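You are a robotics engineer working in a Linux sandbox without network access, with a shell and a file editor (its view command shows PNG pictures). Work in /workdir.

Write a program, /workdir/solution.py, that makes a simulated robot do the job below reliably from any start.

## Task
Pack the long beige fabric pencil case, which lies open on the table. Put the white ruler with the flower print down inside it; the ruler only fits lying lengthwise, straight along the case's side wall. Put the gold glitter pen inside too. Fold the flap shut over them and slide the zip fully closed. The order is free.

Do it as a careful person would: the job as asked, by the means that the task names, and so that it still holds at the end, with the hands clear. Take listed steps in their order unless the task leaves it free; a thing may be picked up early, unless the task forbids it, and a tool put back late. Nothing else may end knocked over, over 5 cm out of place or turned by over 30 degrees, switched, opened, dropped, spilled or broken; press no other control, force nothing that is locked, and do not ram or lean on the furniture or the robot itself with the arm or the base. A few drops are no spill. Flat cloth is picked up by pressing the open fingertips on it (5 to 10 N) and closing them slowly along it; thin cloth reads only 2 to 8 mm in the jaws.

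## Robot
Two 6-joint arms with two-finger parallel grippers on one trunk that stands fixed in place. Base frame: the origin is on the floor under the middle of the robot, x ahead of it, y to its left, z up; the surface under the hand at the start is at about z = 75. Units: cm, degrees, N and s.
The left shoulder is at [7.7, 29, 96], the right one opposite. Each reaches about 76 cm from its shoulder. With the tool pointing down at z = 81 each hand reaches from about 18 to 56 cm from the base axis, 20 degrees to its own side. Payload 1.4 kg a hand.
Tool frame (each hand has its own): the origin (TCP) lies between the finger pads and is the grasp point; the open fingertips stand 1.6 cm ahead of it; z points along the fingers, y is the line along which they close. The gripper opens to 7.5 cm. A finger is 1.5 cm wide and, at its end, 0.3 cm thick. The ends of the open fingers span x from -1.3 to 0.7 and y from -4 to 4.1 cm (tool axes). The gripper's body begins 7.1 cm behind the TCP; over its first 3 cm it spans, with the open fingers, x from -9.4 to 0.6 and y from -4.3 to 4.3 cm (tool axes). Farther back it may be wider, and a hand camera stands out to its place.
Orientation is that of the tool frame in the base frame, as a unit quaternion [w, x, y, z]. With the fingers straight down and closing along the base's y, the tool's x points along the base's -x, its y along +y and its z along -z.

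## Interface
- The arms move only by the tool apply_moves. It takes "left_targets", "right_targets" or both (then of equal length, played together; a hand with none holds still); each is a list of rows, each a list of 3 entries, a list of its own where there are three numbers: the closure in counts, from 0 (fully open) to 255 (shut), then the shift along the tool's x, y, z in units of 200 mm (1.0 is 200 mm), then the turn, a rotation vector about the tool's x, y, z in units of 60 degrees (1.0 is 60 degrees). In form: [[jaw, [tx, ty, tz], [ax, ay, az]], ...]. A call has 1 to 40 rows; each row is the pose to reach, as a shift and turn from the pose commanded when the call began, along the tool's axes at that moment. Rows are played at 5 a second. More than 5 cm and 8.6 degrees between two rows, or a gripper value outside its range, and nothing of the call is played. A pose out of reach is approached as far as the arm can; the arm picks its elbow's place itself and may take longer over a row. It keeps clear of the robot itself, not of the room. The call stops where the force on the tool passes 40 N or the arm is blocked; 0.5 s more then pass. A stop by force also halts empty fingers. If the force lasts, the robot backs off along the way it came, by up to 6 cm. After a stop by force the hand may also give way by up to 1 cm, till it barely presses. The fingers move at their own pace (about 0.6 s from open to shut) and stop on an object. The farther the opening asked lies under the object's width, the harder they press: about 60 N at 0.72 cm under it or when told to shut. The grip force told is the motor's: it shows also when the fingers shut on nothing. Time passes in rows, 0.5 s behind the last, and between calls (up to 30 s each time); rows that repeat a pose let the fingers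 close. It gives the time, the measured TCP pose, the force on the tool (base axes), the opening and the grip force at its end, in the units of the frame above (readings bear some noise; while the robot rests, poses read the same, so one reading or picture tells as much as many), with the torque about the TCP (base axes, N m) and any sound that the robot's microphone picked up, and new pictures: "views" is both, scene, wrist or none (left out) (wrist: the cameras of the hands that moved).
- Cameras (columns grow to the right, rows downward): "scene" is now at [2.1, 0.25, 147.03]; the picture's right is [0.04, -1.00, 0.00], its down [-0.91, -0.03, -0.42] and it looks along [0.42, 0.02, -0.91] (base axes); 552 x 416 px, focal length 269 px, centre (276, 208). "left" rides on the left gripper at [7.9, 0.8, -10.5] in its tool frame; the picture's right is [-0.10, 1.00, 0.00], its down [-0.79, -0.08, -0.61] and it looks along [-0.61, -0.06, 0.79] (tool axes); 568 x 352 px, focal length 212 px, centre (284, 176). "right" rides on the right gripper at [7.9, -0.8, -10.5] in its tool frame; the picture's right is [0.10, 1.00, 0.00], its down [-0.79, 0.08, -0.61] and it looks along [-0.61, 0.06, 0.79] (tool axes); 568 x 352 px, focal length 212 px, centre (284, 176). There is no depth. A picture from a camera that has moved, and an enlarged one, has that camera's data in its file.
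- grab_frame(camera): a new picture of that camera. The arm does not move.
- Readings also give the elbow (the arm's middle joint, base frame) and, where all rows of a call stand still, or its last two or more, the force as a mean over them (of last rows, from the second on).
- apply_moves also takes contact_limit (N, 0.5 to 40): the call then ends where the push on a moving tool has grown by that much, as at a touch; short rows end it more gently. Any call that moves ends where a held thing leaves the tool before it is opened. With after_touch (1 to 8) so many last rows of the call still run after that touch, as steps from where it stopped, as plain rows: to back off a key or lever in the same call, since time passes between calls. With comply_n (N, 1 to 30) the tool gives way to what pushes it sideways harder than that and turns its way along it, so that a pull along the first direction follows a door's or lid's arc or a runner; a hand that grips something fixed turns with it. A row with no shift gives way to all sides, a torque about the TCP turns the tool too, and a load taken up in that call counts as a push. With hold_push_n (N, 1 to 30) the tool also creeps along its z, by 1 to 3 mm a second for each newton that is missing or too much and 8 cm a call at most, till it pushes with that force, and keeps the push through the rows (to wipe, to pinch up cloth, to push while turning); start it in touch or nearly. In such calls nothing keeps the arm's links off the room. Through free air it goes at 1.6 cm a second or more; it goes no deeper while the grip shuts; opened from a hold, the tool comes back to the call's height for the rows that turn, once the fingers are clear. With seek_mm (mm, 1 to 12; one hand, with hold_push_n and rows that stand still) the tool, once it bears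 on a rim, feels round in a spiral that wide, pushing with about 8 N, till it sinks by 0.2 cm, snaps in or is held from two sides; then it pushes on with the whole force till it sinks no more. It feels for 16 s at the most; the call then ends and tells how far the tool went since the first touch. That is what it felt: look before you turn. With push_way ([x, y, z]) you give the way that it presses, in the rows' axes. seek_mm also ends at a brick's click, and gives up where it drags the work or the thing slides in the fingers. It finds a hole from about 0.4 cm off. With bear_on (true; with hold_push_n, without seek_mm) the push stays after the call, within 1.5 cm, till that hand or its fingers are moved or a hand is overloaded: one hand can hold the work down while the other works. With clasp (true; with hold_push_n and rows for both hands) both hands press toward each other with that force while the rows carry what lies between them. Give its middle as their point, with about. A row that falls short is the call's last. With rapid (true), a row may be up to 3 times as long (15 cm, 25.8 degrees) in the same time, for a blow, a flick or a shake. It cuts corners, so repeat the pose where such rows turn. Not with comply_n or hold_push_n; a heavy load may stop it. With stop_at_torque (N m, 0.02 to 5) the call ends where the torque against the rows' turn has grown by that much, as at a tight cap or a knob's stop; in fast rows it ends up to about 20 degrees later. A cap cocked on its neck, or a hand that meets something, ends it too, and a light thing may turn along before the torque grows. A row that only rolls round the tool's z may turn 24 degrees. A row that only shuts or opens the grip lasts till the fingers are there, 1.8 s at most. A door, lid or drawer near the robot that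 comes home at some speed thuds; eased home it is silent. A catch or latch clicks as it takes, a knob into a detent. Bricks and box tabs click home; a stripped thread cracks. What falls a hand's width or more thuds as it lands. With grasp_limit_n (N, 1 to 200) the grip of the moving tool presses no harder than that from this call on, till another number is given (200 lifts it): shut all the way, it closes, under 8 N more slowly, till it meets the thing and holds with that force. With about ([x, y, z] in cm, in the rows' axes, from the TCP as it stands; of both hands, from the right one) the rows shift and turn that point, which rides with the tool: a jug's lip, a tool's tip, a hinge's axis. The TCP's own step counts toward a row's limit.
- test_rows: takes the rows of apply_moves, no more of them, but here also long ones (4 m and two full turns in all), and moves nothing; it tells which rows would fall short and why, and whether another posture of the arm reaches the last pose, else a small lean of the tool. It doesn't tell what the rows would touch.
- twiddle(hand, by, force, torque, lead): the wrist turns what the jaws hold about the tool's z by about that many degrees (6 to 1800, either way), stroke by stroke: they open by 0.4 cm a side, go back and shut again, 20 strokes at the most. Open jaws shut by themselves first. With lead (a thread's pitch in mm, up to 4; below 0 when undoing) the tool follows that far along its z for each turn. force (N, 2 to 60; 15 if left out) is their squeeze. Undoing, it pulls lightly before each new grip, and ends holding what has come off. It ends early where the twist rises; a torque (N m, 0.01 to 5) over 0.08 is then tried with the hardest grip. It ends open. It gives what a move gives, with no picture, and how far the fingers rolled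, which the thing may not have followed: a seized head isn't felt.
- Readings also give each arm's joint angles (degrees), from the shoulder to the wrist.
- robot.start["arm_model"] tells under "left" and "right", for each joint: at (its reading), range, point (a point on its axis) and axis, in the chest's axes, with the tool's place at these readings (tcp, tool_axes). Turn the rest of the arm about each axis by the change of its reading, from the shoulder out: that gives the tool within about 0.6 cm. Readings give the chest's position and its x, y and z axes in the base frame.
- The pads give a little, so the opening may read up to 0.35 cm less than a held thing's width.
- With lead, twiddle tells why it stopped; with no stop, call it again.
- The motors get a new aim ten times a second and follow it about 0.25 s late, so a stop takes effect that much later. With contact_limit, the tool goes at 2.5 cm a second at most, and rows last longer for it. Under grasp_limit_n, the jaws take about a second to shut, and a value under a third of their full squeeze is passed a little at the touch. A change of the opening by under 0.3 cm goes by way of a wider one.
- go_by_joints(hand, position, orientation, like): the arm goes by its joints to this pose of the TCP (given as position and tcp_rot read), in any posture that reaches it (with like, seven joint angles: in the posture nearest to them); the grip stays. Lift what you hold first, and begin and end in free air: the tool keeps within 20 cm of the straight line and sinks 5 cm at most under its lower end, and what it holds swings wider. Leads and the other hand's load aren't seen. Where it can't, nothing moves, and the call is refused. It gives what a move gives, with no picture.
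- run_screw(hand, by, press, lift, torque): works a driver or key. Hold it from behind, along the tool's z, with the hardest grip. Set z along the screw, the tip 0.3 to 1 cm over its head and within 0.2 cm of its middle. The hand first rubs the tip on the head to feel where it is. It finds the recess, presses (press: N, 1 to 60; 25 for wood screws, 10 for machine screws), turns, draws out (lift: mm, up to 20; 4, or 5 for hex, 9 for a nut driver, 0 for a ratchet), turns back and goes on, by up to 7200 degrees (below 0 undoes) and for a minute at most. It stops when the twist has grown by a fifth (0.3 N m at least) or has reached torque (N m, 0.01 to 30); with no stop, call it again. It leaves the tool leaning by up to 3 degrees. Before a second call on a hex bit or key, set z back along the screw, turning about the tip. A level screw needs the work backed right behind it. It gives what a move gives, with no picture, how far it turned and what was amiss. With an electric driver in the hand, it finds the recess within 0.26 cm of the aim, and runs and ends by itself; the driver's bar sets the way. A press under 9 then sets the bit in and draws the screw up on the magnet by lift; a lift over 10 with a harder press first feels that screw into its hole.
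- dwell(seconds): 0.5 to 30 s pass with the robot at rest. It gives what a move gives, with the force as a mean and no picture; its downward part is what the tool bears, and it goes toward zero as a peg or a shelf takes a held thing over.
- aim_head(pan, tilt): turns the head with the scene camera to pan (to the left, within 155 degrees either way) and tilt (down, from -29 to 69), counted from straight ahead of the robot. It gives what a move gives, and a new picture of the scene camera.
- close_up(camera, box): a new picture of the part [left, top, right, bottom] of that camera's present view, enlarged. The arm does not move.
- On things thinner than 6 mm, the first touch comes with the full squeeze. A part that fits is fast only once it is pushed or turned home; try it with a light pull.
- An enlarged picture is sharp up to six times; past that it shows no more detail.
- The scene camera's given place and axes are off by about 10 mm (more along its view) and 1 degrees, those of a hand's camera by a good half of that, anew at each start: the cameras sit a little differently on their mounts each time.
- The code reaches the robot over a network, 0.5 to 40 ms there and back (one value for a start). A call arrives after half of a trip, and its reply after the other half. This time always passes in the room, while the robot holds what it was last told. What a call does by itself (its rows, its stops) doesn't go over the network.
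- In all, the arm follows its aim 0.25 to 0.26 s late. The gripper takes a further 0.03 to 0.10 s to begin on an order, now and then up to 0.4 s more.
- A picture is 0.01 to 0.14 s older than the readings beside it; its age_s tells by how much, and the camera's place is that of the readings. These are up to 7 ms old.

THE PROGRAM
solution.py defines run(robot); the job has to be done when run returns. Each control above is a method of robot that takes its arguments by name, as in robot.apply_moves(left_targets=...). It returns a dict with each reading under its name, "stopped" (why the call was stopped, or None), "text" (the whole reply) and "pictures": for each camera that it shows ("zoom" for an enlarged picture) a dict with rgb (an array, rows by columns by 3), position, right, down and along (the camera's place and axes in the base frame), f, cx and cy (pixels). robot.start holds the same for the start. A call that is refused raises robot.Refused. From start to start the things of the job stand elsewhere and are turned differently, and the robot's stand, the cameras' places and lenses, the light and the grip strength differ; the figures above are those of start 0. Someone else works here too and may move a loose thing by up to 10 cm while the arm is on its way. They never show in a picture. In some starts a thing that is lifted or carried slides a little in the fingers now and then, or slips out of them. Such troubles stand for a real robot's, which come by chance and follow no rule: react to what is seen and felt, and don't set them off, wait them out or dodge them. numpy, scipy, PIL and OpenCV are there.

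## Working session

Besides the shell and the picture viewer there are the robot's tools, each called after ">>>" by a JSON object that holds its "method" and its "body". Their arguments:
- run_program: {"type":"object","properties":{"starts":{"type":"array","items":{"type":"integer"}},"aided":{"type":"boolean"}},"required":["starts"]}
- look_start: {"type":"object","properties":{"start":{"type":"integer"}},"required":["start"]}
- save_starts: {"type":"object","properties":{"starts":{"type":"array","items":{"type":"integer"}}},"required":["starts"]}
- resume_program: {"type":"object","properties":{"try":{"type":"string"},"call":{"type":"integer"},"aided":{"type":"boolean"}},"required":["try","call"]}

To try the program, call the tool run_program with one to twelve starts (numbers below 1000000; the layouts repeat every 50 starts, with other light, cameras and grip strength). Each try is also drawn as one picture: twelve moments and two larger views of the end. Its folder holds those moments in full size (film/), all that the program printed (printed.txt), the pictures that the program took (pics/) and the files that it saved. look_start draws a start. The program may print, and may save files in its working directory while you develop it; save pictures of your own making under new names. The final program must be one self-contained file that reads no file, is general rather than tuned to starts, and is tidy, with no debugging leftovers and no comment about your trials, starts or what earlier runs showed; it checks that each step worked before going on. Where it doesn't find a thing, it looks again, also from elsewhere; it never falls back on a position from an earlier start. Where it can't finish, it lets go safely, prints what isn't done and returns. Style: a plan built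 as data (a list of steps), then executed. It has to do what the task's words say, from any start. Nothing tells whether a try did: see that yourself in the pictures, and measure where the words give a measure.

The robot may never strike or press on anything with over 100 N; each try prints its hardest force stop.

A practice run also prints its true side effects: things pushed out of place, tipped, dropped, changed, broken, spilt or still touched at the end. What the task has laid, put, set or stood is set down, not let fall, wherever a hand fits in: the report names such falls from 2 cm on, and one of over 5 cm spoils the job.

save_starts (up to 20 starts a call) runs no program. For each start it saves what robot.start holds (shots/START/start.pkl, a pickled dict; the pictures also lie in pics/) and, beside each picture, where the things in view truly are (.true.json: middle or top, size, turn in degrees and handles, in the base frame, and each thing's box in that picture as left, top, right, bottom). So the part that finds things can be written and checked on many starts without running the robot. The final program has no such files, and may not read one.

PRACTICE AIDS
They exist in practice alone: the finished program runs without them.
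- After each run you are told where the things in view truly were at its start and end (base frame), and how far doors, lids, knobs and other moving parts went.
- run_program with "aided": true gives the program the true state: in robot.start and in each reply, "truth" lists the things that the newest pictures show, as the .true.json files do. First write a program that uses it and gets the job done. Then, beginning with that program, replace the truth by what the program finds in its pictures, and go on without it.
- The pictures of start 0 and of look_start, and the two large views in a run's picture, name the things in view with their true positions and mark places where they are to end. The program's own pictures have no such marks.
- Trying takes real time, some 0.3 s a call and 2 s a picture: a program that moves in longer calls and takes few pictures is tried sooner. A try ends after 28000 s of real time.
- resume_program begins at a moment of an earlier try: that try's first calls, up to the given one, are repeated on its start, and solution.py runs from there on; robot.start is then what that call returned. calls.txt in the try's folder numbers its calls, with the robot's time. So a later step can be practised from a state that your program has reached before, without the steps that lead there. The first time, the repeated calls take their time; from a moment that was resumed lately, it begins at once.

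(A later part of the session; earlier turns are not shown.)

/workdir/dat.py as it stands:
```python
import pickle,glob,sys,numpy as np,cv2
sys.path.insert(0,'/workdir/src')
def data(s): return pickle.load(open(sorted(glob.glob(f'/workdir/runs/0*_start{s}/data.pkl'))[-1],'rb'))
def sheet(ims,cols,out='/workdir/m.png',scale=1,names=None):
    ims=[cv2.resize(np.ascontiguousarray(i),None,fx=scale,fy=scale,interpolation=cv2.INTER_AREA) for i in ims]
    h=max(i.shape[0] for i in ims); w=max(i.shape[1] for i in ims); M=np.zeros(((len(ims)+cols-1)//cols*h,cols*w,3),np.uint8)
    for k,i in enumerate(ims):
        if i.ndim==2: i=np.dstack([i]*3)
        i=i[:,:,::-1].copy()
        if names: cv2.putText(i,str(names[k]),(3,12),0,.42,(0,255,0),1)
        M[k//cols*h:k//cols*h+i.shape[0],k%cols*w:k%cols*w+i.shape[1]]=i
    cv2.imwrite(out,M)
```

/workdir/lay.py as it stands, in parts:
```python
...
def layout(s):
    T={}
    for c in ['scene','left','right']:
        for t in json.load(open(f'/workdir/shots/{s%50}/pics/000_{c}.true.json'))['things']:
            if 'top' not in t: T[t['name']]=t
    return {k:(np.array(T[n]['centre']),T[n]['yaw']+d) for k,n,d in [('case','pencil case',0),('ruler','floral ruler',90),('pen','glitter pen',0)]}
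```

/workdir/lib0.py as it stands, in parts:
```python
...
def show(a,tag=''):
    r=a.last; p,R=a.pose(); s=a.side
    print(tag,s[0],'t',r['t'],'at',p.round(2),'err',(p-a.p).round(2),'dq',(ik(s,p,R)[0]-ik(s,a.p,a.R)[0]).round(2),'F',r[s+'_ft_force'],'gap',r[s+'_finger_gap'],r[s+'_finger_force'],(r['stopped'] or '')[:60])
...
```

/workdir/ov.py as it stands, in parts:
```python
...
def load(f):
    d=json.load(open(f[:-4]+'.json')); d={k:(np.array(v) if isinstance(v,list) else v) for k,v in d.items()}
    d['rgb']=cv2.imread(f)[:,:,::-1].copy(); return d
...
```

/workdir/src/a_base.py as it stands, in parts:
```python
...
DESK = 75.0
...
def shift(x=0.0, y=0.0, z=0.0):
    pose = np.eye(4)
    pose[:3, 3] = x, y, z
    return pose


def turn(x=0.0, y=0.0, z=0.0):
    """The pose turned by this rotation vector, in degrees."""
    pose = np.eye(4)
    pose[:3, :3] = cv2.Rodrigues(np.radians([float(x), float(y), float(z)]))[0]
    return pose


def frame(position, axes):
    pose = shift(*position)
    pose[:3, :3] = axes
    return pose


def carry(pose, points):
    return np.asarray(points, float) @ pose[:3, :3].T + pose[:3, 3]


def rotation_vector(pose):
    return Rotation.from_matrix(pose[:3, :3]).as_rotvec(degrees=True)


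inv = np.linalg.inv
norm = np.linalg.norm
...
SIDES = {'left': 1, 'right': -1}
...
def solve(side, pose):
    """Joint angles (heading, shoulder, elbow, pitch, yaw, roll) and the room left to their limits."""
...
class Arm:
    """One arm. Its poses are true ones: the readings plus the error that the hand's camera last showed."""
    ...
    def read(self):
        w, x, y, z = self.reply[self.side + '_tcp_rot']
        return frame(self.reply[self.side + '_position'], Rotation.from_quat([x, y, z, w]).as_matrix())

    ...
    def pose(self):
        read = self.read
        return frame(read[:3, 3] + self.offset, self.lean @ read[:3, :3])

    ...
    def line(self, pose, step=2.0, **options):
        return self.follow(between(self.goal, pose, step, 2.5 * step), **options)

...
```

View /workdir/m.png

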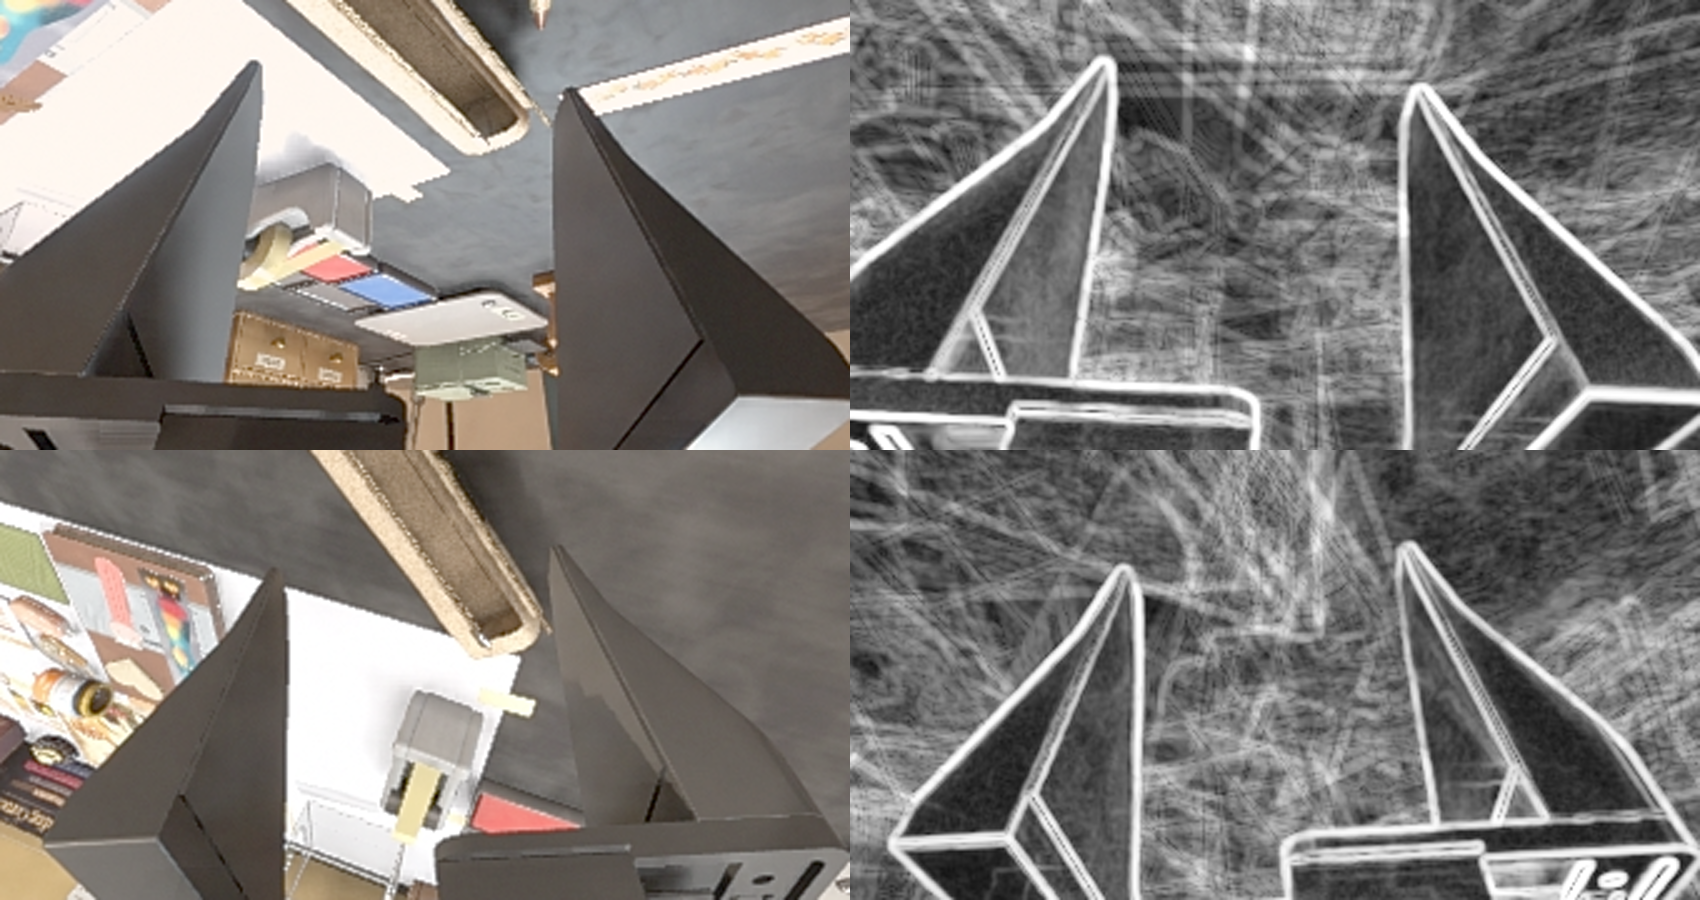

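```bash
cd /workdir; python - <<'E'
from dat import *
from a_base import *
np.set_printoptions(precision=3,suppress=True)
for side in SIDES:
    M=[]
    for s in range(50):
        d=pickle.load(open(f'shots/{s}/start.pkl','rb')); p=d['pictures'][side]
        class R: start=d
        m=inv(Arm(R,side).read)@frame(p['position'],np.array([p['right'],p['down'],p['along']]).T)
        M.append([*m[:3,3],*rotation_vector(m)])
    print(np.mean(M,0),np.std(M,0))
# back-project the outline read off the picture
d=[d for d in data(53) if d[1]=='right'][0]; p=d[2]
m=inv(d[4])@frame(p['position'],np.array([p['right'],p['down'],p['along']]).T)
def bp(px,axis,val):
    u=np.array(px)/2.5+120; r=m[:3,:3]@[(u[0]-284)/211.9,(u[1]-176)/211.9,1]; return m[:3,3]+r*(val-m[axis,3])/r[axis]
for px in [(253,60),(263,75),(262,105),(225,370)]: print('in L',bp(px,1,-3.75))
for px in [(570,87),(556,100),(552,125),(556,370)]: print('in R',bp(px,1,3.75))
for px in [(245,64),(200,122),(100,195),(0,268)]: print('out L',bp(px,0,.5))
for px in [(578,90),(620,145),(720,240),(830,345)]: print('out R',bp(px,0,.5))
E
python - <<'E'
import pickle; f=pickle.load(open('/workdir/fingers.pkl','rb')); print(type(f), f if len(str(f))<600 else str(f)[:600])
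E
```

```text
[  7.925   0.756 -10.435 -28.442 -31.376  91.774] [0.074 0.068 0.017 0.076 0.068 0.063]
[  7.906  -0.772 -10.452 -30.575 -27.728  81.124] [0.06  0.066 0.02  0.069 0.071 0.061]
in L [ 1.583 -3.75   0.331]
in L [ 0.721 -3.75   1.094]
in L [ 0.036 -3.75   0.753]
in L [-3.777 -3.75  -4.25 ]
in R [1.58  3.75  0.342]
in R [0.804 3.75  0.943]
in R [0.198 3.75  0.679]
in R [-3.285  3.75  -4.103]
out L [ 0.5   -4.421  1.918]
out L [ 0.5   -4.77  -0.762]
out L [ 0.5   -5.849 -3.247]
out L [ 0.5   -6.617 -5.014]
out R [0.5   4.7   2.043]
out R [ 0.5    5.133 -0.367]
out R [ 0.5    6.262 -3.293]
out R [ 0.5    7.117 -5.534]
<class 'list'> [{'pose': (array([35.88,  5.02, 86.71]), array([[-9.97751329e-01, -5.33684592e-04, -6.70223898e-02],
       [-2.30923524e-02,  9.41480585e-01,  3.36275261e-01],
       [ 6.29208138e-02,  3.37066794e-01, -9.39375829e-01]])), 'gap': 0.0, 'zoom': {'position': array([ 28.11, -19.6 , 103.21]), 'right': array([-0.9023,  0.429 ,  0.0419]), 'down': array([0.178 , 0.2821, 0.9427]), 'along': array([ 0.3926,  0.8581, -0.331 ]), 'f': 601.8, 'cx': 224.4, 'cy': 191.6, 'age_s': 0.029, 'rgb': array([[[246, 244, 242],
        [245, 244, 242],
        [247, 246, 245],
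        ...,
        [161, 125,  92],
     
```

```bash
cd /workdir; cat > src/b_vision.py <<'E'
from a_base import *


class View:
    """A picture, with the pose of its camera."""

    def __init__(self, picture, pose=None):
        self.rgb = picture['rgb'].astype(np.float32)
        self.f, self.centre = picture['f'], np.array([picture['cx'], picture['cy']]) - 0.5
        axes = np.array([picture['right'], picture['down'], picture['along']]).T
        self.pose = frame(picture['position'], Rotation.from_matrix(axes).as_matrix()) if pose is None else pose
        self.tone = cv2.GaussianBlur(self.rgb @ np.float32([1.5, 0.0, -0.5]), (0, 0), 0.8)
        self.clear = np.ones(self.tone.shape, np.uint8)

    def pixels(self, points):
        """Where points given in the camera's frame show."""
        return points[..., :2] / np.maximum(points[..., 2:], 0.5) * self.f + self.centre

    def project(self, points):
        return self.pixels(carry(inv(self.pose), points))

    def hide(self, points, margin=4):
        """Marks what this convex body covers as not to be used."""
        hull = cv2.convexHull(self.project(points).round().astype(np.int32))
        cv2.fillConvexPoly(self.clear, hull, 0)
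        cv2.polylines(self.clear, [hull], True, 0, 2 * margin)

    def sees(self, pixels):
        return sample(self.clear, pixels, cv2.INTER_NEAREST, cv2.BORDER_CONSTANT) > 0

    def rise(self, pixels, normals):
        """How steeply the tone rises against the normals."""
        along = normals[..., ::-1] * [1.5, -1.5]
        return sum(sample(self.tone, pixels + k * along - 0.5 * normals) - sample(self.tone, pixels + k * along + 0.5 * normals)
                   for k in (-1, 0, 1)) / 3


def sample(image, pixels, how=cv2.INTER_LINEAR, border=cv2.BORDER_REPLICATE):
    grid = np.float32(pixels).reshape(len(pixels), -1, 2)
    return cv2.remap(image, grid, None, how, borderMode=border).reshape(np.shape(pixels)[:-1] + image.shape[2:])


def along_chain(view, pose, chain, spacing):
    """Points on a chain of corners, and the normals to its right in the picture."""
    chain = np.asarray(chain, float)
    lengths = np.r_[0, np.cumsum(norm(np.diff(chain, axis=0), axis=1))]
    marks = np.arange(spacing / 2, lengths[-1], spacing)
    points, ahead = (np.stack([np.interp(marks + d, lengths, c) for c in chain.T], 1) for d in (0, 0.01))
    way = view.pixels(carry(pose, ahead)) - view.pixels(carry(pose, points))
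    return points, way[:, ::-1] * [1, -1] / np.maximum(norm(way, axis=1, keepdims=True), 1e-9)


def outline(view, pose, bodies, spacing=0.3):
    """Points on the silhouette of convex bodies, with the outward normals in the picture."""
    corners = [np.float32(view.pixels(carry(pose, body))) for body in bodies]
    orders = [cv2.convexHull(c, returnPoints=False).ravel() for c in corners]
    points, normals = [], []
    for k, (body, order) in enumerate(zip(bodies, orders)):
        p, n = along_chain(view, pose, body[np.r_[order, order[0]]], spacing)
        keep = np.ones(len(p), bool)
        for j in set(range(len(bodies))) - {k}:
            hull = corners[j][orders[j]]
            keep &= [cv2.pointPolygonTest(hull, tuple(u), True) < -1 for u in view.pixels(carry(pose, p)) + 3 * n]
        points.append(p[keep])
        normals.append(n[keep])
    return np.vstack(points), np.vstack(normals)


def fit(view, edges, pose_of, spread, reaches, rise=None):
    """Moves a model onto the picture's edges.

    pose_of(x) is the model's pose in the camera's frame, x is about zero within spread, and edges(pose) gives
    its edge points and normals. Returns x and the share of the visible points that lie on an edge.
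    """
    rise = rise or view.rise
    spread = np.r_[spread, 0.5]
    x = np.zeros(len(spread))
    for reach in reaches:
        points, normals = edges(pose_of(x[:-1]))
        seen = view.sees(view.pixels(carry(pose_of(x[:-1]), points)))
        if seen.sum() < 12:
            return x[:-1], 0.0
        points, normals = points[seen], normals[seen]

        def across(x):
            return (view.pixels(carry(pose_of(x[:-1]), points)) * normals).sum(1) + x[-1]

        base = view.pixels(carry(pose_of(x[:-1]), points)) + x[-1] * normals
        steps = np.arange(-reach - 1, reach + 1.1, 0.5)
        slope = rise(base[:, None] + steps[:, None] * normals[:, None], normals[:, None])
        mid = slope[:, 1:-1]
        peaks = np.where((mid >= slope[:, :-2]) & (mid > slope[:, 2:]) & (mid > 0), mid / (abs(mid) + 12), 0)
        best = (peaks * np.exp(-(steps[1:-1] / reach) ** 2)).argmax(1)
        rows = np.arange(len(best))
        a, b, c = (slope[rows, best + k] for k in range(3))
        found = across(x) + steps[best + 1] + np.clip(0.25 * (a - c) / np.minimum(a - 2 * b + c, -1e-6), -0.25, 0.25)
        trust = np.clip(3 * peaks[rows, best] - 0.3, 0, 1)
        jacobian = np.stack([(across(x + 1e-3 * d) - across(x)) / 1e-3 for d in np.eye(len(x))], 1)
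        for _ in range(3):
            miss = found - across(x)
            weight = trust / (1 + (miss / (0.3 * reach)) ** 2) / (1 + 0.15 * reach ** 2)
            x = x + np.linalg.solve(jacobian.T * weight @ jacobian + np.diag(spread ** -2.0),
                                    jacobian.T @ (weight * miss) - x / spread ** 2)
    return x[:-1], float(np.mean(trust * (abs(found - across(x)) < 0.8 + view.f / 500)))


MOUNTS = {'left': shift(7.925, 0.756, -10.435) @ turn(-28.44, -31.38, 91.77),
          'right': shift(7.906, -0.772, -10.452) @ turn(-30.58, -27.73, 81.12)}
FINGER = np.array([[-3.6, 0, -4.2], [-0.1, 0, 0.7], [0.3, 0, 1.4], [0.5, 0.15, 1.65], [0.5, 0.4, 1.4], [0.5, 1.0, -0.8], [0.5, 2.2, -3.4],
                   [0.5, 2.8, -4.6]])


def finger(sign, gap):
    """The outline of a finger as its hand's camera sees it, in the tool's frame."""
    return (FINGER + [0, gap / 2, 0]) * [1, sign, 1]


def find_mount(side, pictures):
    """The camera's place on the hand, from the edges of the open fingers that all these pictures share."""
    views = [View(picture) for picture in pictures]
    logs = [np.log(cv2.GaussianBlur(v.rgb, (0, 0), 0.8) + 15) for v in views]

    def rise(pixels, normals):
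        slopes = [norm(sample(log, pixels + 0.5 * normals) - sample(log, pixels - 0.5 * normals), axis=-1) for log in logs]
        return 30 * np.mean([s / (s + 0.1) for s in slopes], axis=0)

    def edges(pose):
        chains = [along_chain(views[0], pose, finger(sign, 7.5)[::sign], 0.2) for sign in (1, -1)]
        return tuple(np.vstack(parts) for parts in zip(*chains))

    points, normals = edges(inv(MOUNTS[side]))
    shifts = np.array(list(itertools.product(np.arange(-1.2, 1.3, 0.1), np.arange(-1.2, 1.3, 0.1), np.arange(-1.6, 1.7, 0.4))))
    scores = rise(views[0].pixels(carry(inv(MOUNTS[side]), points[::2]) - shifts[:, None]), normals[::2]).mean(1)
    rough = MOUNTS[side] @ shift(*shifts[scores.argmax()])

    def mount(x):
        return rough @ shift(*x[:3]) @ turn(*x[3:])

    x, quality = fit(views[0], edges, lambda x: inv(mount(x)), [0.5] * 3 + [0.4] * 3, (4, 3, 2, 2, 1.5), rise)
    return mount(x), quality
E
cat > fin.py <<'E'
from dat import *
import b_vision as V
from b_vision import *
np.set_printoptions(precision=2,suppress=True,linewidth=150)
sets=[]
for s in (53,70,80,55,61,67,86,94):
    for side in SIDES: sets.append((side,[d[2] for d in data(s) if d[1]==side and d[5]>7.4]))
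for s in range(50):
    d=pickle.load(open(f'shots/{s}/start.pkl','rb'))
    for side in SIDES: sets.append((side,[d['pictures'][side]]))
if __name__=='__main__':
  import time; t=time.time()
  res=[find_mount(*s) for s in sets]
  E=np.array([[*(inv(MOUNTS[s[0]])@m)[:3,3],*rotation_vector(inv(MOUNTS[s[0]])@m),q] for s,(m,q) in zip(sets,res)])
  print(time.time()-t); print(E[:16]); print(np.median(E,0),E.mean(0),E.std(0))
  ims=[]
  for k in (0,1,6,7,16,17):
    side,p=sets[k]; v=View(p[-1],res[k][0]); im=cv2.resize(p[-1]['rgb'],None,fx=2,fy=2)
    for sg in(1,-1): cv2.polylines(im,[((v.project(finger(sg,7.5))*2+.5)*16).astype(np.int32)],False,(0,255,0),1,cv2.LINE_AA,4)
    ims.append(im[240:560,260:900])
  sheet(ims,2)
E
python fin.py
```

```text
8.564586639404297
[[ 0.14 -0.4  -1.22 -0.03 -0.02 -0.15  0.76]
 [-0.02  0.19 -0.01 -0.15 -0.02 -0.19  0.76]
 [-0.4  -0.23 -0.82 -0.18 -0.04 -0.21  0.79]
 [ 0.06  0.51 -1.2  -0.02  0.04  0.29  0.78]
 [-0.71  0.51 -1.15 -0.24 -0.03 -0.18  0.84]
 [-0.14 -0.15 -1.27 -0.1   0.16  0.44  0.77]
 [ 0.27 -0.19 -1.34 -0.05 -0.17 -0.65  0.76]
 [ 0.11 -0.47  0.01 -0.19  0.01 -0.    0.79]
 [-0.43  0.11 -0.32 -0.08  0.07  0.06  0.81]
 [ 0.17  0.17 -0.45 -0.2  -0.03  0.11  0.78]
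 [ 0.52  0.35 -1.21  0.04 -0.01 -0.01  0.83]
 [ 0.11 -0.33 -0.58 -0.13 -0.03  0.06  0.79]
 [ 0.08 -0.38 -0.82 -0.12 -0.1  -0.36  0.82]
 [-0.81 -0.01 -1.07  0.02  0.    0.09  0.76]
 [-0.18 -0.74 -1.34 -0.12 -0.05 -0.15  0.85]
 [ 0.17  0.01 -0.72 -0.05 -0.02 -0.2   0.76]]
[ 0.   -0.09 -0.76 -0.08 -0.01 -0.02  0.78] [-0.02 -0.07 -0.74 -0.08 -0.01 -0.02  0.78] [0.37 0.41 0.6  0.09 0.06 0.21 0.04]
```

View /workdir/m.png

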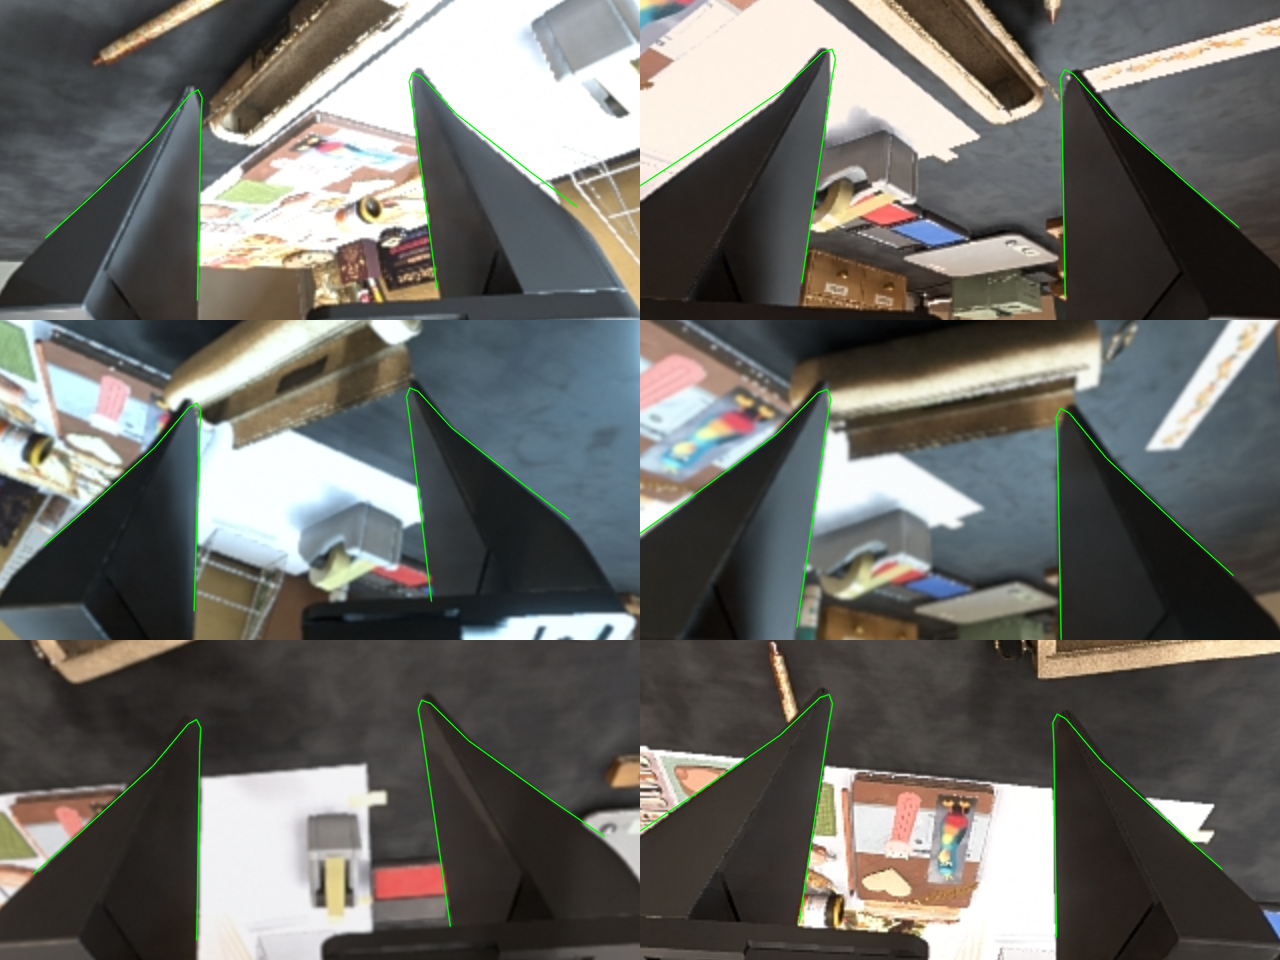

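```bash
cd /workdir; cat > fin2.py <<'E'
from fin import *
from scipy.optimize import least_squares
def pts(side,pics,m):
    v=View(pics[0],m); logs=[np.log(cv2.GaussianBlur(p['rgb'].astype(np.float32),(0,0),.8)+15) for p in pics]; out=[]
    for sg in(1,-1):
        P,n=along_chain(v,inv(m),finger(sg,7.5),.15); u=v.project(P); st=np.arange(-3.5,3.6,.25)
        px=u[:,None]+st[:,None]*n[:,None]
        S=np.mean([(lambda s:s/(s+.1))(norm(sample(l,px+.5*n[:,None])-sample(l,px-.5*n[:,None]),axis=-1)) for l in logs],0)
        b=S.argmax(1); ok=(S.max(1)>.4)&(b>0)&(b<len(st)-1)
        out.append(px[np.arange(len(b)),b][ok])
    return v,out
def dist(u,c):
    a,b=c[:-1],c[1:]; d=b-a; t=np.clip(((u[:,None]-a)*d).sum(2)/(d*d).sum(1),0,1)
    return norm(u[:,None]-a-t[...,None]*d,axis=2).min(1)
F0=V.FINGER.copy()
free=[(0,0),(1,0),(1,2),(2,0),(2,2),(3,1),(3,2),(4,1),(4,2),(5,1),(5,2),(6,1),(6,2),(7,1)]
for it in range(6):
    res=[find_mount(*s) for s in sets]
    E=np.array([[*(inv(MOUNTS[s[0]])@m)[:3,3],*rotation_vector(inv(MOUNTS[s[0]])@m),q] for s,(m,q) in zip(sets,res)])
    print(E.mean(0),E.std(0),E[:,6].min())
    obs=[pts(*s,m) for s,(m,q) in zip(sets,res)]
    for v,_ in obs: v.pose=v.pose@shift(*-E.mean(0)[:3])
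    def f(x):
        F=V.FINGER.copy()
        for k,(i,j) in enumerate(free): F[i,j]=x[k]
        return np.concatenate([dist(u,v.project((F+[0,3.75,0])*[1,sg,1])) for v,o in obs for sg,u in zip((1,-1),o) if len(u)]+[(x-[F0[i] for i in free])*3])
    r=least_squares(f,[V.FINGER[i] for i in free],loss='soft_l1',f_scale=.5,max_nfev=8)
    for k,i in enumerate(free): V.FINGER[i]=r.x[k]
    print(np.median(r.fun),V.FINGER.round(2).tolist())
E
python fin2.py
```

```text
[-0.02 -0.07 -0.74 -0.08 -0.01 -0.02  0.78] [0.37 0.41 0.6  0.09 0.06 0.21 0.04] 0.6270102858543396
0.7527168109181496 [[-4.35, 0.0, -4.2], [-0.75, 0.0, 1.19], [0.15, 0.0, 1.46], [0.5, 0.11, 1.71], [0.5, 0.34, 1.1], [0.5, 0.83, -1.08], [0.5, 1.89, -3.57], [0.5, 2.34, -4.6]]
[-0.02 -0.08  0.   -0.25  0.01  0.01  0.93] [0.38 0.36 0.61 0.1  0.11 0.23 0.04] 0.7861249446868896
0.4029523261053941 [[-4.45, 0.0, -4.2], [-0.8, 0.0, 1.28], [0.15, 0.0, 1.44], [0.5, 0.17, 1.8], [0.5, 0.34, 1.26], [0.5, 0.79, -1.14], [0.5, 2.01, -4.04], [0.5, 2.25, -4.6]]
[-0.02  0.02  0.01 -0.11  0.02  0.02  0.95] [0.38 0.35 0.63 0.11 0.11 0.25 0.03] 0.8579104542732239
0.4069879704352394 [[-4.47, 0.0, -4.2], [-0.8, 0.0, 1.28], [0.06, 0.0, 1.48], [0.5, 0.15, 1.76], [0.5, 0.3, 1.62], [0.5, 0.81, -1.11], [0.5, 2.24, -4.53], [0.5, 2.3, -4.6]]
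[-0.02  0.01  0.01 -0.03  0.02  0.02  0.95] [0.38 0.35 0.62 0.12 0.11 0.25 0.03] 0.840767502784729
0.3837169495011663 [[-4.48, 0.0, -4.2], [-0.82, 0.0, 1.23], [-0.09, 0.0, 1.49], [0.5, 0.17, 1.84], [0.5, 0.34, 1.48], [0.5, 0.81, -1.09], [0.5, 2.29, -4.62], [0.5, 2.18, -4.6]]
[-0.02  0.   -0.01 -0.05  0.02  0.03  0.95] [0.38 0.35 0.62 0.12 0.11 0.25 0.03] 0.8454549312591553
0.3878638015671626 [[-4.48, 0.0, -4.2], [-0.82, 0.0, 1.23], [-0.05, 0.0, 1.5], [0.5, 0.13, 1.7], [0.5, 0.32, 1.57], [0.5, 0.81, -1.07], [0.5, 2.27, -4.56], [0.5, 2.11, -4.6]]
[-0.02  0.02 -0.04 -0.08  0.02  0.02  0.95] [0.38 0.35 0.62 0.12 0.11 0.24 0.03] 0.8526708483695984
0.4053744702866208 [[-4.47, 0.0, -4.2], [-0.86, 0.0, 1.19], [-0.04, 0.0, 1.51], [0.5, 0.14, 1.67], [0.5, 0.31, 1.58], [0.5, 0.81, -1.1], [0.5, 2.24, -4.51], [0.5, 2.07, -4.6]]
```

```bash
cd /workdir; python - <<'E'
s=open('src/b_vision.py').read()
a=s.index('FINGER = np.array'); b=s.index('def finger(')
s=s[:a]+'''FINGER = np.array([[-4.47, 0, -4.2], [-0.84, 0, 1.21], [-0.05, 0, 1.5], [0.5, 0.15, 1.72], [0.5, 0.32, 1.55],
                   [0.5, 0.81, -1.1], [0.5, 2.2, -4.45]])


'''+s[b:]
s+='''

def hand_view(picture, tool, mount, gap):
    """A hand camera's picture, with the gripper masked."""
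    view = View(picture, tool @ mount)
    for sign in (1, -1):
        view.hide(carry(tool, np.vstack([finger(sign, gap), [0.5, sign * (gap / 2 + 3.0), -6.0], [-4.5, sign * gap / 2, -6.0]])))
    view.clear[int(view.project(carry(tool, [0.6, 0, -5.0]))[1]):] = 0
    return view


def prism(xs, section):
    return np.array([[x, y, z] for x in xs for y, z in section])


def rounded(half_width, half_height, middle, power=2.0, count=20):
    angles = np.linspace(0, 2 * np.pi, count, endpoint=False)
    ring = np.stack([np.cos(angles), np.sin(angles)], 1)
    return ring / (abs(ring) ** power).sum(1, keepdims=True) ** (1 / power) * [half_width, half_height] + [0, middle]


class Shape:
    """Convex bodies whose silhouette is brighter than the desk, and the rims of dark openings in them."""

    def __init__(self, bodies, rims=()):
        self.bodies, self.rims = bodies, rims
        self.points = np.vstack(bodies)

    def edges(self, view, pose, spacing=0.3):
        parts = [outline(view, pose, self.bodies, spacing)] + [along_chain(view, pose, rim, spacing) for rim in self.rims]
        return tuple(np.vstack(part) for part in zip(*parts))


def rough_places(view, shape, guess, span, yaws, count=3, cell=0.2):
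    """The best matches of the shape, lying on the desk within span (x, y) of the guess and turned by one of the yaws."""
    level = DESK + shape.points[:, 2].mean()
    rim = int(15 / cell)
    nx, ny = (int(s / cell) + rim for s in span)
    grid = np.mgrid[-nx:nx + 1, -ny:ny + 1].transpose(1, 2, 0) * cell + guess[:2, 3]
    pixels = view.project(np.dstack([grid, np.full(grid.shape[:2], level)]))
    slopes = np.stack(np.gradient(cv2.GaussianBlur(sample(view.tone, pixels), (0, 0), 1.0)), -1) * view.sees(pixels)[..., None]
    slopes = cv2.GaussianBlur(np.float32(slopes / (norm(slopes, axis=-1, keepdims=True) + 6)), (0, 0), 0.2 / cell)
    eye, maps = view.pose[:3, 3], []

    def on_level(pixels):
        rays = np.c_[(pixels - view.centre) / view.f, np.ones(len(pixels))] @ view.pose[:3, :3].T
        return (eye + rays * (level - eye[2]) / np.minimum(rays[:, 2:], -1e-3))[:, :2]

    for yaw in yaws:
        pose = inv(view.pose) @ guess @ turn(z=yaw)
        points, normals = shape.edges(view, pose, 0.7)
        pixels = view.pixels(carry(pose, points))
        spots = on_level(pixels)
        tangents = on_level(pixels + 0.1 * normals[:, ::-1] * [1, -1]) - spots
        inward = tangents[:, ::-1] * [1, -1] / np.maximum(norm(tangents, axis=1, keepdims=True), 1e-9)
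        inward *= -np.sign((inward * (on_level(pixels + 0.1 * normals) - spots)).sum(1, keepdims=True))
        cells = np.clip(np.round((spots - guess[:2, 3]) / cell).astype(int) + rim, 0, 2 * rim)
        maps.append(sum(slopes[i:i + 2 * (nx - rim) + 1, j:j + 2 * (ny - rim) + 1] @ np.float32(n)
                        for (i, j), n in zip(cells, inward)) / len(cells))
    maps, places, near = np.array(maps), [], int(1.5 / cell)
    for _ in range(count):
        k, i, j = np.unravel_index(maps.argmax(), maps.shape)
        places.append(shift((i - nx + rim) * cell, (j - ny + rim) * cell) @ guess @ turn(z=yaws[k]))
        maps[np.cos(np.radians(np.subtract(yaws, yaws[k]))) > 0.9, max(i - near, 0):i + near, max(j - near, 0):j + near] = -1
    return places


def refine(view, shape, guess, pivot, loose, firm=(3.0, 3.0, 6.0), reaches=(7, 5, 4, 3, 2, 2, 1.5)):
    """Fits the shape's place on the desk together with the camera's error, a shift and a turn about the pivot.

    loose and firm are the spreads of the two. Returns the place, the error and the quality of the fit.
    """
    def lying(x):
        return guess @ shift(*x[:2]) @ turn(z=x[2])

    def error(x):
        return shift(*(pivot + x[3:6])) @ turn(*x[6:]) @ shift(*-pivot)

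    x, quality = fit(view, lambda pose: shape.edges(view, pose), lambda x: inv(error(x) @ view.pose) @ lying(x),
                     [*firm, *loose], reaches)
    return lying(x), error(x), quality


def case_shape(L=9.2, a=2.35, b=2.02, n=3.8, e=.97, f0y=-2.65, f0z=3.05, f1y=-3.3, f1z=3.5, f2y=-3.95, f2z=4.9, fx=8.0, sx=8.0, zy=0.05, zz=4.05, rims=True):
    body = np.vstack([prism((-L, L), rounded(a * e, b * e, 2.02, n)), prism((1.5 - L, L - 1.5), rounded(a, b, 2.02, n))])
    flap = prism((-fx, fx), [(f0y, f0z), (f1y, f1z), (f2y, f2z)])
    end = [(-0.4, 4.03), (-1.0, 4.0), (-1.5, 3.9), (-1.9, 3.7)]
    return Shape([body, flap], [prism([-sx], end), prism([sx], end[::-1]), prism((7.5, -6.3), [(zy, zz)])] if rims else [])


RULER = Shape([prism((-8.2, 8.2), [(-1.55, 0), (1.55, 0), (1.55, 0.2), (-1.55, 0.2)])])
PEN = Shape([np.vstack([prism((-6.85, 4.9), rounded(0.55, 0.55, 0.55, count=12)), prism([6.85], rounded(0.12, 0.12, 0.55, count=12))]),
             prism((-7.9, -6.85), rounded(0.3, 0.3, 0.55, count=8))])
'''
open('src/b_vision.py','w').write(s)
E
cat > ev.py <<'E'
from dat import *
from b_vision import *
import b_vision as V, lay, os
np.set_printoptions(precision=2,suppress=True,linewidth=150)
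STARTS=(53,70,80,55,61,67,86,94)
def true(s,k):
    c,y=lay.layout(s)[k]; return shift(c[0],c[1],75)@turn(z=y)
def views(kind):
    for s in STARTS:
        D=data(s)
        for side in SIDES:
            m=find_mount(side,[d[2] for d in D if d[1]==side and d[5]>7.4])[0]
            for d in D:
                if d[1]==side and d[0].startswith(kind):
                    yield s,side,d[0],hand_view(d[2],d[4],m,d[5]),d[4]
def draw(v,shape,T,E=np.eye(4),z=1,col=(0,255,0),im=None):
    pose=inv(E@v.pose)@T; P,n=shape.edges(v,pose); u=v.pixels(carry(pose,P)); ok=v.sees(u)
    if im is None: im=cv2.resize(v.rgb.astype(np.uint8),None,fx=z,fy=z,interpolation=cv2.INTER_CUBIC)
    for p,k,o in zip((u+.5)*z-.5,n,ok):
        if o and abs(p).max()<5000: cv2.line(im,tuple((p*16).astype(int)),tuple(((p+k*2.5)*16).astype(int)),col,1,cv2.LINE_AA,4)
    return im
if __name__=='__main__':
    sh=case_shape(); ims=[];nm=[]
    for s,side,tag,v,tool in views('case'):
        T0=true(s,'case'); g=rough_places(v,sh,T0,(3,3),[-6,-3,0,3,6],1)[0]
        T,E,q=refine(v,sh,g,tool[:3,3],[.01,.01,.7,3,3,.01])
        E2=T0@inv(T)@E
        print(s,side[0],tag,'q',round(q,2),'tcp err',(E2@tool)[:3,3]-tool[:3,3],'rot',rotation_vector(E2),'q',solve(side,tool)[0].round())
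        ims.append(draw(v,sh,T,E)[:260,100:470]); nm.append(f'{s}{side[0]} {tag} {q:.2f}')
    sheet(ims[:24],4,names=nm)
E
python ev.py
```

```text
53 l case_open q 0.89 tcp err [-0.31  0.74 -1.7 ] rot [ 1.88 -1.35 -0.32] q [-32.  48.  69.  31. -16. -59.]
53 l case_near q 0.72 tcp err [-0.04  1.07 -0.95] rot [ 3.75 -0.7  -0.98] q [-33.  51.  72.  25. -15. -58.]
53 l case_any q 0.33 tcp err [-1.9   3.76  0.01] rot [ 2.2   0.98 -6.39] q [-42.  40.  75.  39.  11.  72.]
53 l case_any q 0.76 tcp err [-1.73  1.22  1.32] rot [ 0.73  4.5  -1.21] q [-19.  39.  89.  22. -36.  57.]
53 l case_any q 0.66 tcp err [-1.69  3.48  0.81] rot [-1.2   3.24 -4.14] q [-34.  38.  77.  37.  -3. -15.]
53 r case_open q 0.84 tcp err [ 0.58 -1.26  0.37] rot [-0.49  3.68  0.24] q [26. 40. 76. 39.  5. 65.]
53 r case_side q 0.85 tcp err [ 0.35 -1.32 -0.17] rot [0.82 0.59 2.02] q [30. 31. 97. 28.  3. 62.]
53 r case_near q 0.88 tcp err [-0.02  0.09  0.18] rot [-1.39  0.02 -0.08] q [27. 44. 79. 33.  4. 64.]
53 r case_any q 0.66 tcp err [ 0.32 -0.23 -0.44] rot [-1.2  -1.02  0.93] q [ 26.  29.  89.  37.   2. -12.]
53 r case_any q 0.93 tcp err [ 0.54 -0.07 -0.19] rot [-1.83  0.7   1.03] q [ 25.  44.  60.  62.   5. -26.]
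53 r case_any q 0.9 tcp err [ 0.5  -1.27 -0.88] rot [ 1.26 -0.44  2.51] q [20. 41. 68. 56. 12. 27.]
70 l case_open q 0.75 tcp err [-0.6   1.67 -1.25] rot [-2.93 -0.4  -2.78] q [-14.  31.  89.  49. -10. -39.]
70 l case_side q 0.89 tcp err [ 0.02 -0.03 -0.45] rot [ 1.17  0.64 -3.21] q [ -9.  41.  72.  57. -11. -45.]
70 l case_near q 0.87 tcp err [ 0.07  0.32 -0.32] rot [ 1.23 -0.09 -3.36] q [-15.  35.  91.  42.  -9. -39.]
70 l case_any q 0.8 tcp err [-1.03 -0.12  0.1 ] rot [ 4.68 -0.18 -3.54] q [-34.  21. 100.  48.  22.  47.]
70 l case_any q 0.92 tcp err [1.8  1.24 0.15] rot [ 0.61  5.98 -3.23] q [-51.  30. 108.  40.  53. -47.]
70 l case_any q 0.81 tcp err [ 0.76  1.19 -0.7 ] rot [-2.31  3.21 -4.09] q [ -8.  23.  95.  52. -17.  20.]
70 r case_any q 0.73 tcp err [-0.11 -0.21 -0.57] rot [ 0.26 -0.17  1.21] q [ 52.  49.  56.  53.  -8. -36.]
70 r case_any q 0.78 tcp err [0.16 0.75 0.26] rot [-2.54  1.27  0.76] q [37. 54. 51. 56. 22. 43.]
70 r case_any q 0.88 tcp err [ 0.64  0.86 -0.27] rot [-2.85  1.73  1.36] q [  40.   46.   64.   45.   17. -105.]
80 l case_open q 0.71 tcp err [-1.88  1.23  0.25] rot [-3.16  0.68 -1.21] q [-21.  38.  79.  45.   5.  55.]
80 l case_side q 0.83 tcp err [-2.08  1.26  0.93] rot [ 2.33 -0.66  1.73] q [-16.  29.  96.  36.   3.  50.]
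80 l case_near q 0.85 tcp err [-1.09  1.3  -0.1 ] rot [-2.24 -3.14  0.53] q [-20.  41.  81.  39.   5.  54.]
80 l case_any q 0.72 tcp err [-2.32  0.94  0.33] rot [-0.13 -0.01 -0.62] q [-33.  38.  75.  56.  21.  45.]
80 l case_any q 0.71 tcp err [0.8  2.32 0.46] rot [-1.51  3.02 -3.5 ] q [-47.  42.  87.  43.  53. -54.]
80 l case_any q 0.73 tcp err [ 0.29 -0.37 -2.25] rot [ 1.72  2.17 -0.09] q [-11.  39.  70.  60. -16.  22.]
80 r case_any q 0.72 tcp err [-2.65 -1.77 -0.14] rot [ 1.27  0.84 -0.23] q [ 37.  33. 111. -15.  10. -91.]
80 r case_any q 0.78 tcp err [ 1.14 -1.12 -0.44] rot [1.25 3.82 0.11] q [ 46.  35.  94.  10. -11. 101.]
80 r case_any q 0.83 tcp err [ 0.35 -0.77 -1.23] rot [ 0.59  1.66 -1.14] q [32. 52. 56. 46. 19. 81.]
55 l case_open q 0.89 tcp err [ 0.32  1.63 -1.08] rot [ 3.98  4.14 -1.25] q [-38.  42.  70.  53.   4.  15.]
55 l case_side q 0.79 tcp err [-0.88  1.01 -1.86] rot [3.03 1.51 1.08] q [-31.  39.  75.  51.   2.   7.]
55 l case_near q 0.85 tcp err [ 0.51  2.29 -1.2 ] rot [-0.11  4.21 -0.75] q [-38.  47.  70.  48.   4.  14.]
55 l case_any q 0.76 tcp err [-0.34  3.33 -1.22] rot [ 2.37 -2.37 -4.25] q [-52.  50.  54.  73.  24.  66.]
55 l case_any q 0.78 tcp err [-0.47  1.52 -1.22] rot [ 3.49  0.27 -0.7 ] q [-32.  31.  83.  51. -11.  44.]
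55 l case_any q 0.49 tcp err [-1.41  1.3  -0.23] rot [2.95 4.99 2.63] q [-46.  21. 104.  30.  13.  76.]
55 r case_open q 0.71 tcp err [ 0.16 -1.25 -1.19] rot [-3.29 -2.38 -0.8 ] q [ 44.  35.  87.  37. -24. -65.]
55 r case_side q 0.8 tcp err [-0.9  -1.   -1.55] rot [-2.88 -0.63  0.68] q [ 47.  48.  63.  49. -24. -68.]
55 r case_near q 0.57 tcp err [-1.47 -0.79 -0.68] rot [ 1.82 -3.65 -0.75] q [ 43.  38.  90.  29. -23. -64.]
55 r case_any q 0.63 tcp err [-1.04 -2.   -1.28] rot [ 2.78 -1.48 -1.85] q [ 37.  18. 106.  33.  -2. -22.]
55 r case_any q 0.79 tcp err [-0.17 -1.   -1.28] rot [-0.75  0.58 -0.97] q [ 34.  29.  85.  52.   3. -36.]
55 r case_any q 0.71 tcp err [-1.57 -2.21 -1.51] rot [ 4.37 -2.44 -3.08] q [29. 26. 92. 46. 10. 18.]
61 l case_open q 0.64 tcp err [-2.32  1.88 -0.17] rot [-1.84  0.55 -0.07] q [-44.  49.  67.  29.   4.  42.]
61 l case_side q 0.84 tcp err [-0.67  2.04  0.02] rot [-0.54  1.04 -0.26] q [-38.  42.  84.  18.   1.  37.]
61 l case_near q 0.63 tcp err [-2.21  2.58  0.72] rot [-1.82 -1.56  1.71] q [-43.  52.  69.  23.   4.  41.]
61 l case_any q 0.77 tcp err [ 0.34  0.73 -0.1 ] rot [0.47 3.41 0.44] q [-51.  47.  63.  46.  15.  81.]
61 l case_any q 0.75 tcp err [-1.88 -0.24 -1.81] rot [ 0.7  -2.63  2.53] q [-30.  36.  94.  13. -30.  68.]
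61 l case_any q 0.82 tcp err [ 0.02  0.25 -1.81] rot [-1.52 -0.12  1.89] q [-45.  42.  71.  41.   2.  -5.]
61 r case_open q 0.79 tcp err [-0.07 -0.14 -0.39] rot [ 0.04 -2.98  1.78] q [ 22.  34.  85.  44.   2. -29.]
61 r case_side q 0.85 tcp err [-0.15 -0.21 -0.41] rot [ 0.09 -3.2   2.37] q [ 28.  40.  72.  49.  -0. -35.]
61 r case_near q 0.74 tcp err [-0.13  0.46 -0.06] rot [-2.08 -0.26  2.  ] q [ 21.  38.  87.  38.   2. -29.]
61 r case_any q 0.72 tcp err [0.24 0.8  0.33] rot [-3.57 -0.82  2.31] q [ 18.  15. 109.  32.   5.  -5.]
61 r case_any q 0.74 tcp err [-0.13 -0.15 -0.62] rot [ 1.01 -3.05  2.22] q [ 18.  27.  87.  52.   7. -20.]
61 r case_any q 0.8 tcp err [ 0.13 -2.56 -0.61] rot [ 8.12 -2.22  2.88] q [12. 27. 90. 50. 14. 35.]
67 l case_open q 0.82 tcp err [ 0.58  0.54 -1.18] rot [-0.18  4.6   1.89] q [-40.  45.  71.  33.  -8. -32.]
67 l case_side q 0.76 tcp err [-0.28  0.14 -1.25] rot [0.67 1.26 2.12] q [-34.  55.  51.  44. -10. -37.]
67 l case_near q 0.88 tcp err [ 0.33  0.52 -1.08] rot [-0.5   5.35  1.43] q [-40.  49.  72.  28.  -7. -32.]
67 l case_any q 0.93 tcp err [ 1.34  0.65 -0.62] rot [0.93 5.26 1.6 ] q [-38.  47.  56.  60. -10.  50.]
67 l case_any q 0.85 tcp err [-2.07  1.77 -0.33] rot [ 1.92 -3.1   0.11] q [-51.  36.  80.  39.  15.  80.]
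67 l case_any q 0.85 tcp err [-0.92  2.48 -0.84] rot [-1.27 -0.3  -0.2 ] q [-28.  29. 106.  10. -31.  66.]
67 r case_open q 0.93 tcp err [-0.35 -0.08 -0.27] rot [ 0.55 -1.34 -0.75] q [21. 39. 76. 55. 14. 88.]
67 r case_side q 0.87 tcp err [-0.79 -0.18 -0.37] rot [ 0.04 -4.76 -1.21] q [21. 27. 98. 45. 15. 88.]
67 r case_near q 0.87 tcp err [-0.25 -0.22 -0.3 ] rot [ 0.7  -1.37 -0.97] q [22. 41. 81. 47. 14. 87.]
67 r case_any q 0.83 tcp err [-1.02 -0.17 -1.41] rot [ 1.48 -7.16 -2.14] q [ 25.  13. 112.  31.   2. -11.]
67 r case_any q 0.77 tcp err [-0.45 -0.27 -0.6 ] rot [ 0.57 -3.11 -0.75] q [ 23.  25.  91.  50.   5. -25.]
67 r case_any q 0.75 tcp err [-1.11 -0.45 -0.78] rot [ 1.08 -5.35 -1.29] q [18. 23. 95. 47. 13. 29.]
86 l case_open q 0.82 tcp err [ 0.24  0.97 -0.73] rot [-3.66 -2.   -0.58] q [-31.  48.  60.  59.   7.  27.]
86 l case_side q 0.78 tcp err [-0.59 -0.71 -1.41] rot [ 2.41 -4.14  0.78] q [-24.  41.  73.  53.   5.  21.]
86 l case_near q 0.82 tcp err [ 0.22  0.26 -0.46] rot [-1.96 -1.01 -1.27] q [-30.  51.  62.  53.   7.  27.]
86 l case_any q 0.65 tcp err [ 0.33  0.9  -0.18] rot [-1.8  -1.96 -0.87] q [-43.  47.  58.  68.  23.  57.]
86 l case_any q 0.8 tcp err [ 0.25  0.66 -1.29] rot [-3.42 -5.77 -0.59] q [-56.  57.  59.  68.  53. -39.]
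86 l case_any q 0.77 tcp err [-0.23 -0.41 -1.72] rot [ 2.44 -4.98  0.14] q [-22.  38.  72.  57. -14.  34.]
86 r case_open q 0.62 tcp err [-0.25  1.97 -0.07] rot [-4.42 -6.09  3.32] q [ 41.  46.  70.  36. -14. -44.]
86 r case_side q 0.81 tcp err [-0.39  0.95 -0.63] rot [ 0.51 -5.43  4.5 ] q [ 46.  60.  41.  52. -16. -48.]
86 r case_near q 0.65 tcp err [-0.48  0.91  0.67] rot [ 3.41 -3.48  2.94] q [ 41.  49.  72.  30. -14. -43.]
86 r case_any q 0.64 tcp err [-0.25  1.56  1.08] rot [ 0.48 -2.4   3.97] q [ 38.  34.  83.  40.  -3. -23.]
86 r case_any q 0.71 tcp err [-0.53  0.46 -0.26] rot [ 5.36 -5.14  3.56] q [ 36.  49.  51.  65.   2. -37.]
86 r case_any q 0.58 tcp err [ 1.05  2.   -0.56] rot [ 1.76 -0.32  6.55] q [32. 43. 65. 55.  9. 15.]
94 l case_open q 0.7 tcp err [-1.04 -0.09  0.06] rot [ 1.89  1.84 -0.11] q [-33.  37.  78.  61.  14.  74.]
94 l case_side q 0.88 tcp err [-0.18  0.66 -1.51] rot [-0.86 -0.85  1.57] q [-31.  25.  98.  53.  14.  71.]
94 l case_near q 0.82 tcp err [ 0.31  1.35 -1.33] rot [-4.39  0.23  0.26] q [-32.  40.  82.  54.  14.  72.]
94 l case_any q 0.79 tcp err [-3.67  0.38  1.44] rot [-1.29  0.67 -0.01] q [-44.  30.  87.  56.  23.  57.]
94 l case_any q 0.74 tcp err [ 1.09  0.39 -0.32] rot [3.4  2.85 0.67] q [-59.  42.  87.  59.  53. -34.]
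94 l case_any q 0.83 tcp err [-0.58  1.44 -0.86] rot [-3.06  0.11 -0.59] q [-19.  22.  96.  49. -15.  31.]
94 r case_open q 0.74 tcp err [-0.96 -0.89 -0.8 ] rot [-1.9  -4.06  1.26] q [45. 40. 80. 30. -2. -4.]
94 r case_side q 0.73 tcp err [ 0.43 -0.03 -0.35] rot [-1.9  -0.67  1.65] q [ 53.  42.  76.  33.  -6. -10.]
94 r case_near q 0.82 tcp err [ 0.74 -0.17 -0.44] rot [-1.36 -1.09  1.66] q [46. 44. 80. 26. -2. -4.]
94 r case_any q 0.77 tcp err [-0.08 -2.32 -0.96] rot [4.71 1.01 2.8 ] q [ 48.  32.  85.  40.  -7. -32.]
94 r case_any q 0.84 tcp err [ 0.79 -0.74 -1.67] rot [ 0.95 -1.6   3.4 ] q [ 44.  45.  60.  61.   0. -45.]
94 r case_any q 0.84 tcp err [-1.47 -1.84 -0.46] rot [ 1.22 -3.07  1.82] q [40. 37. 74. 50.  6.  8.]
```

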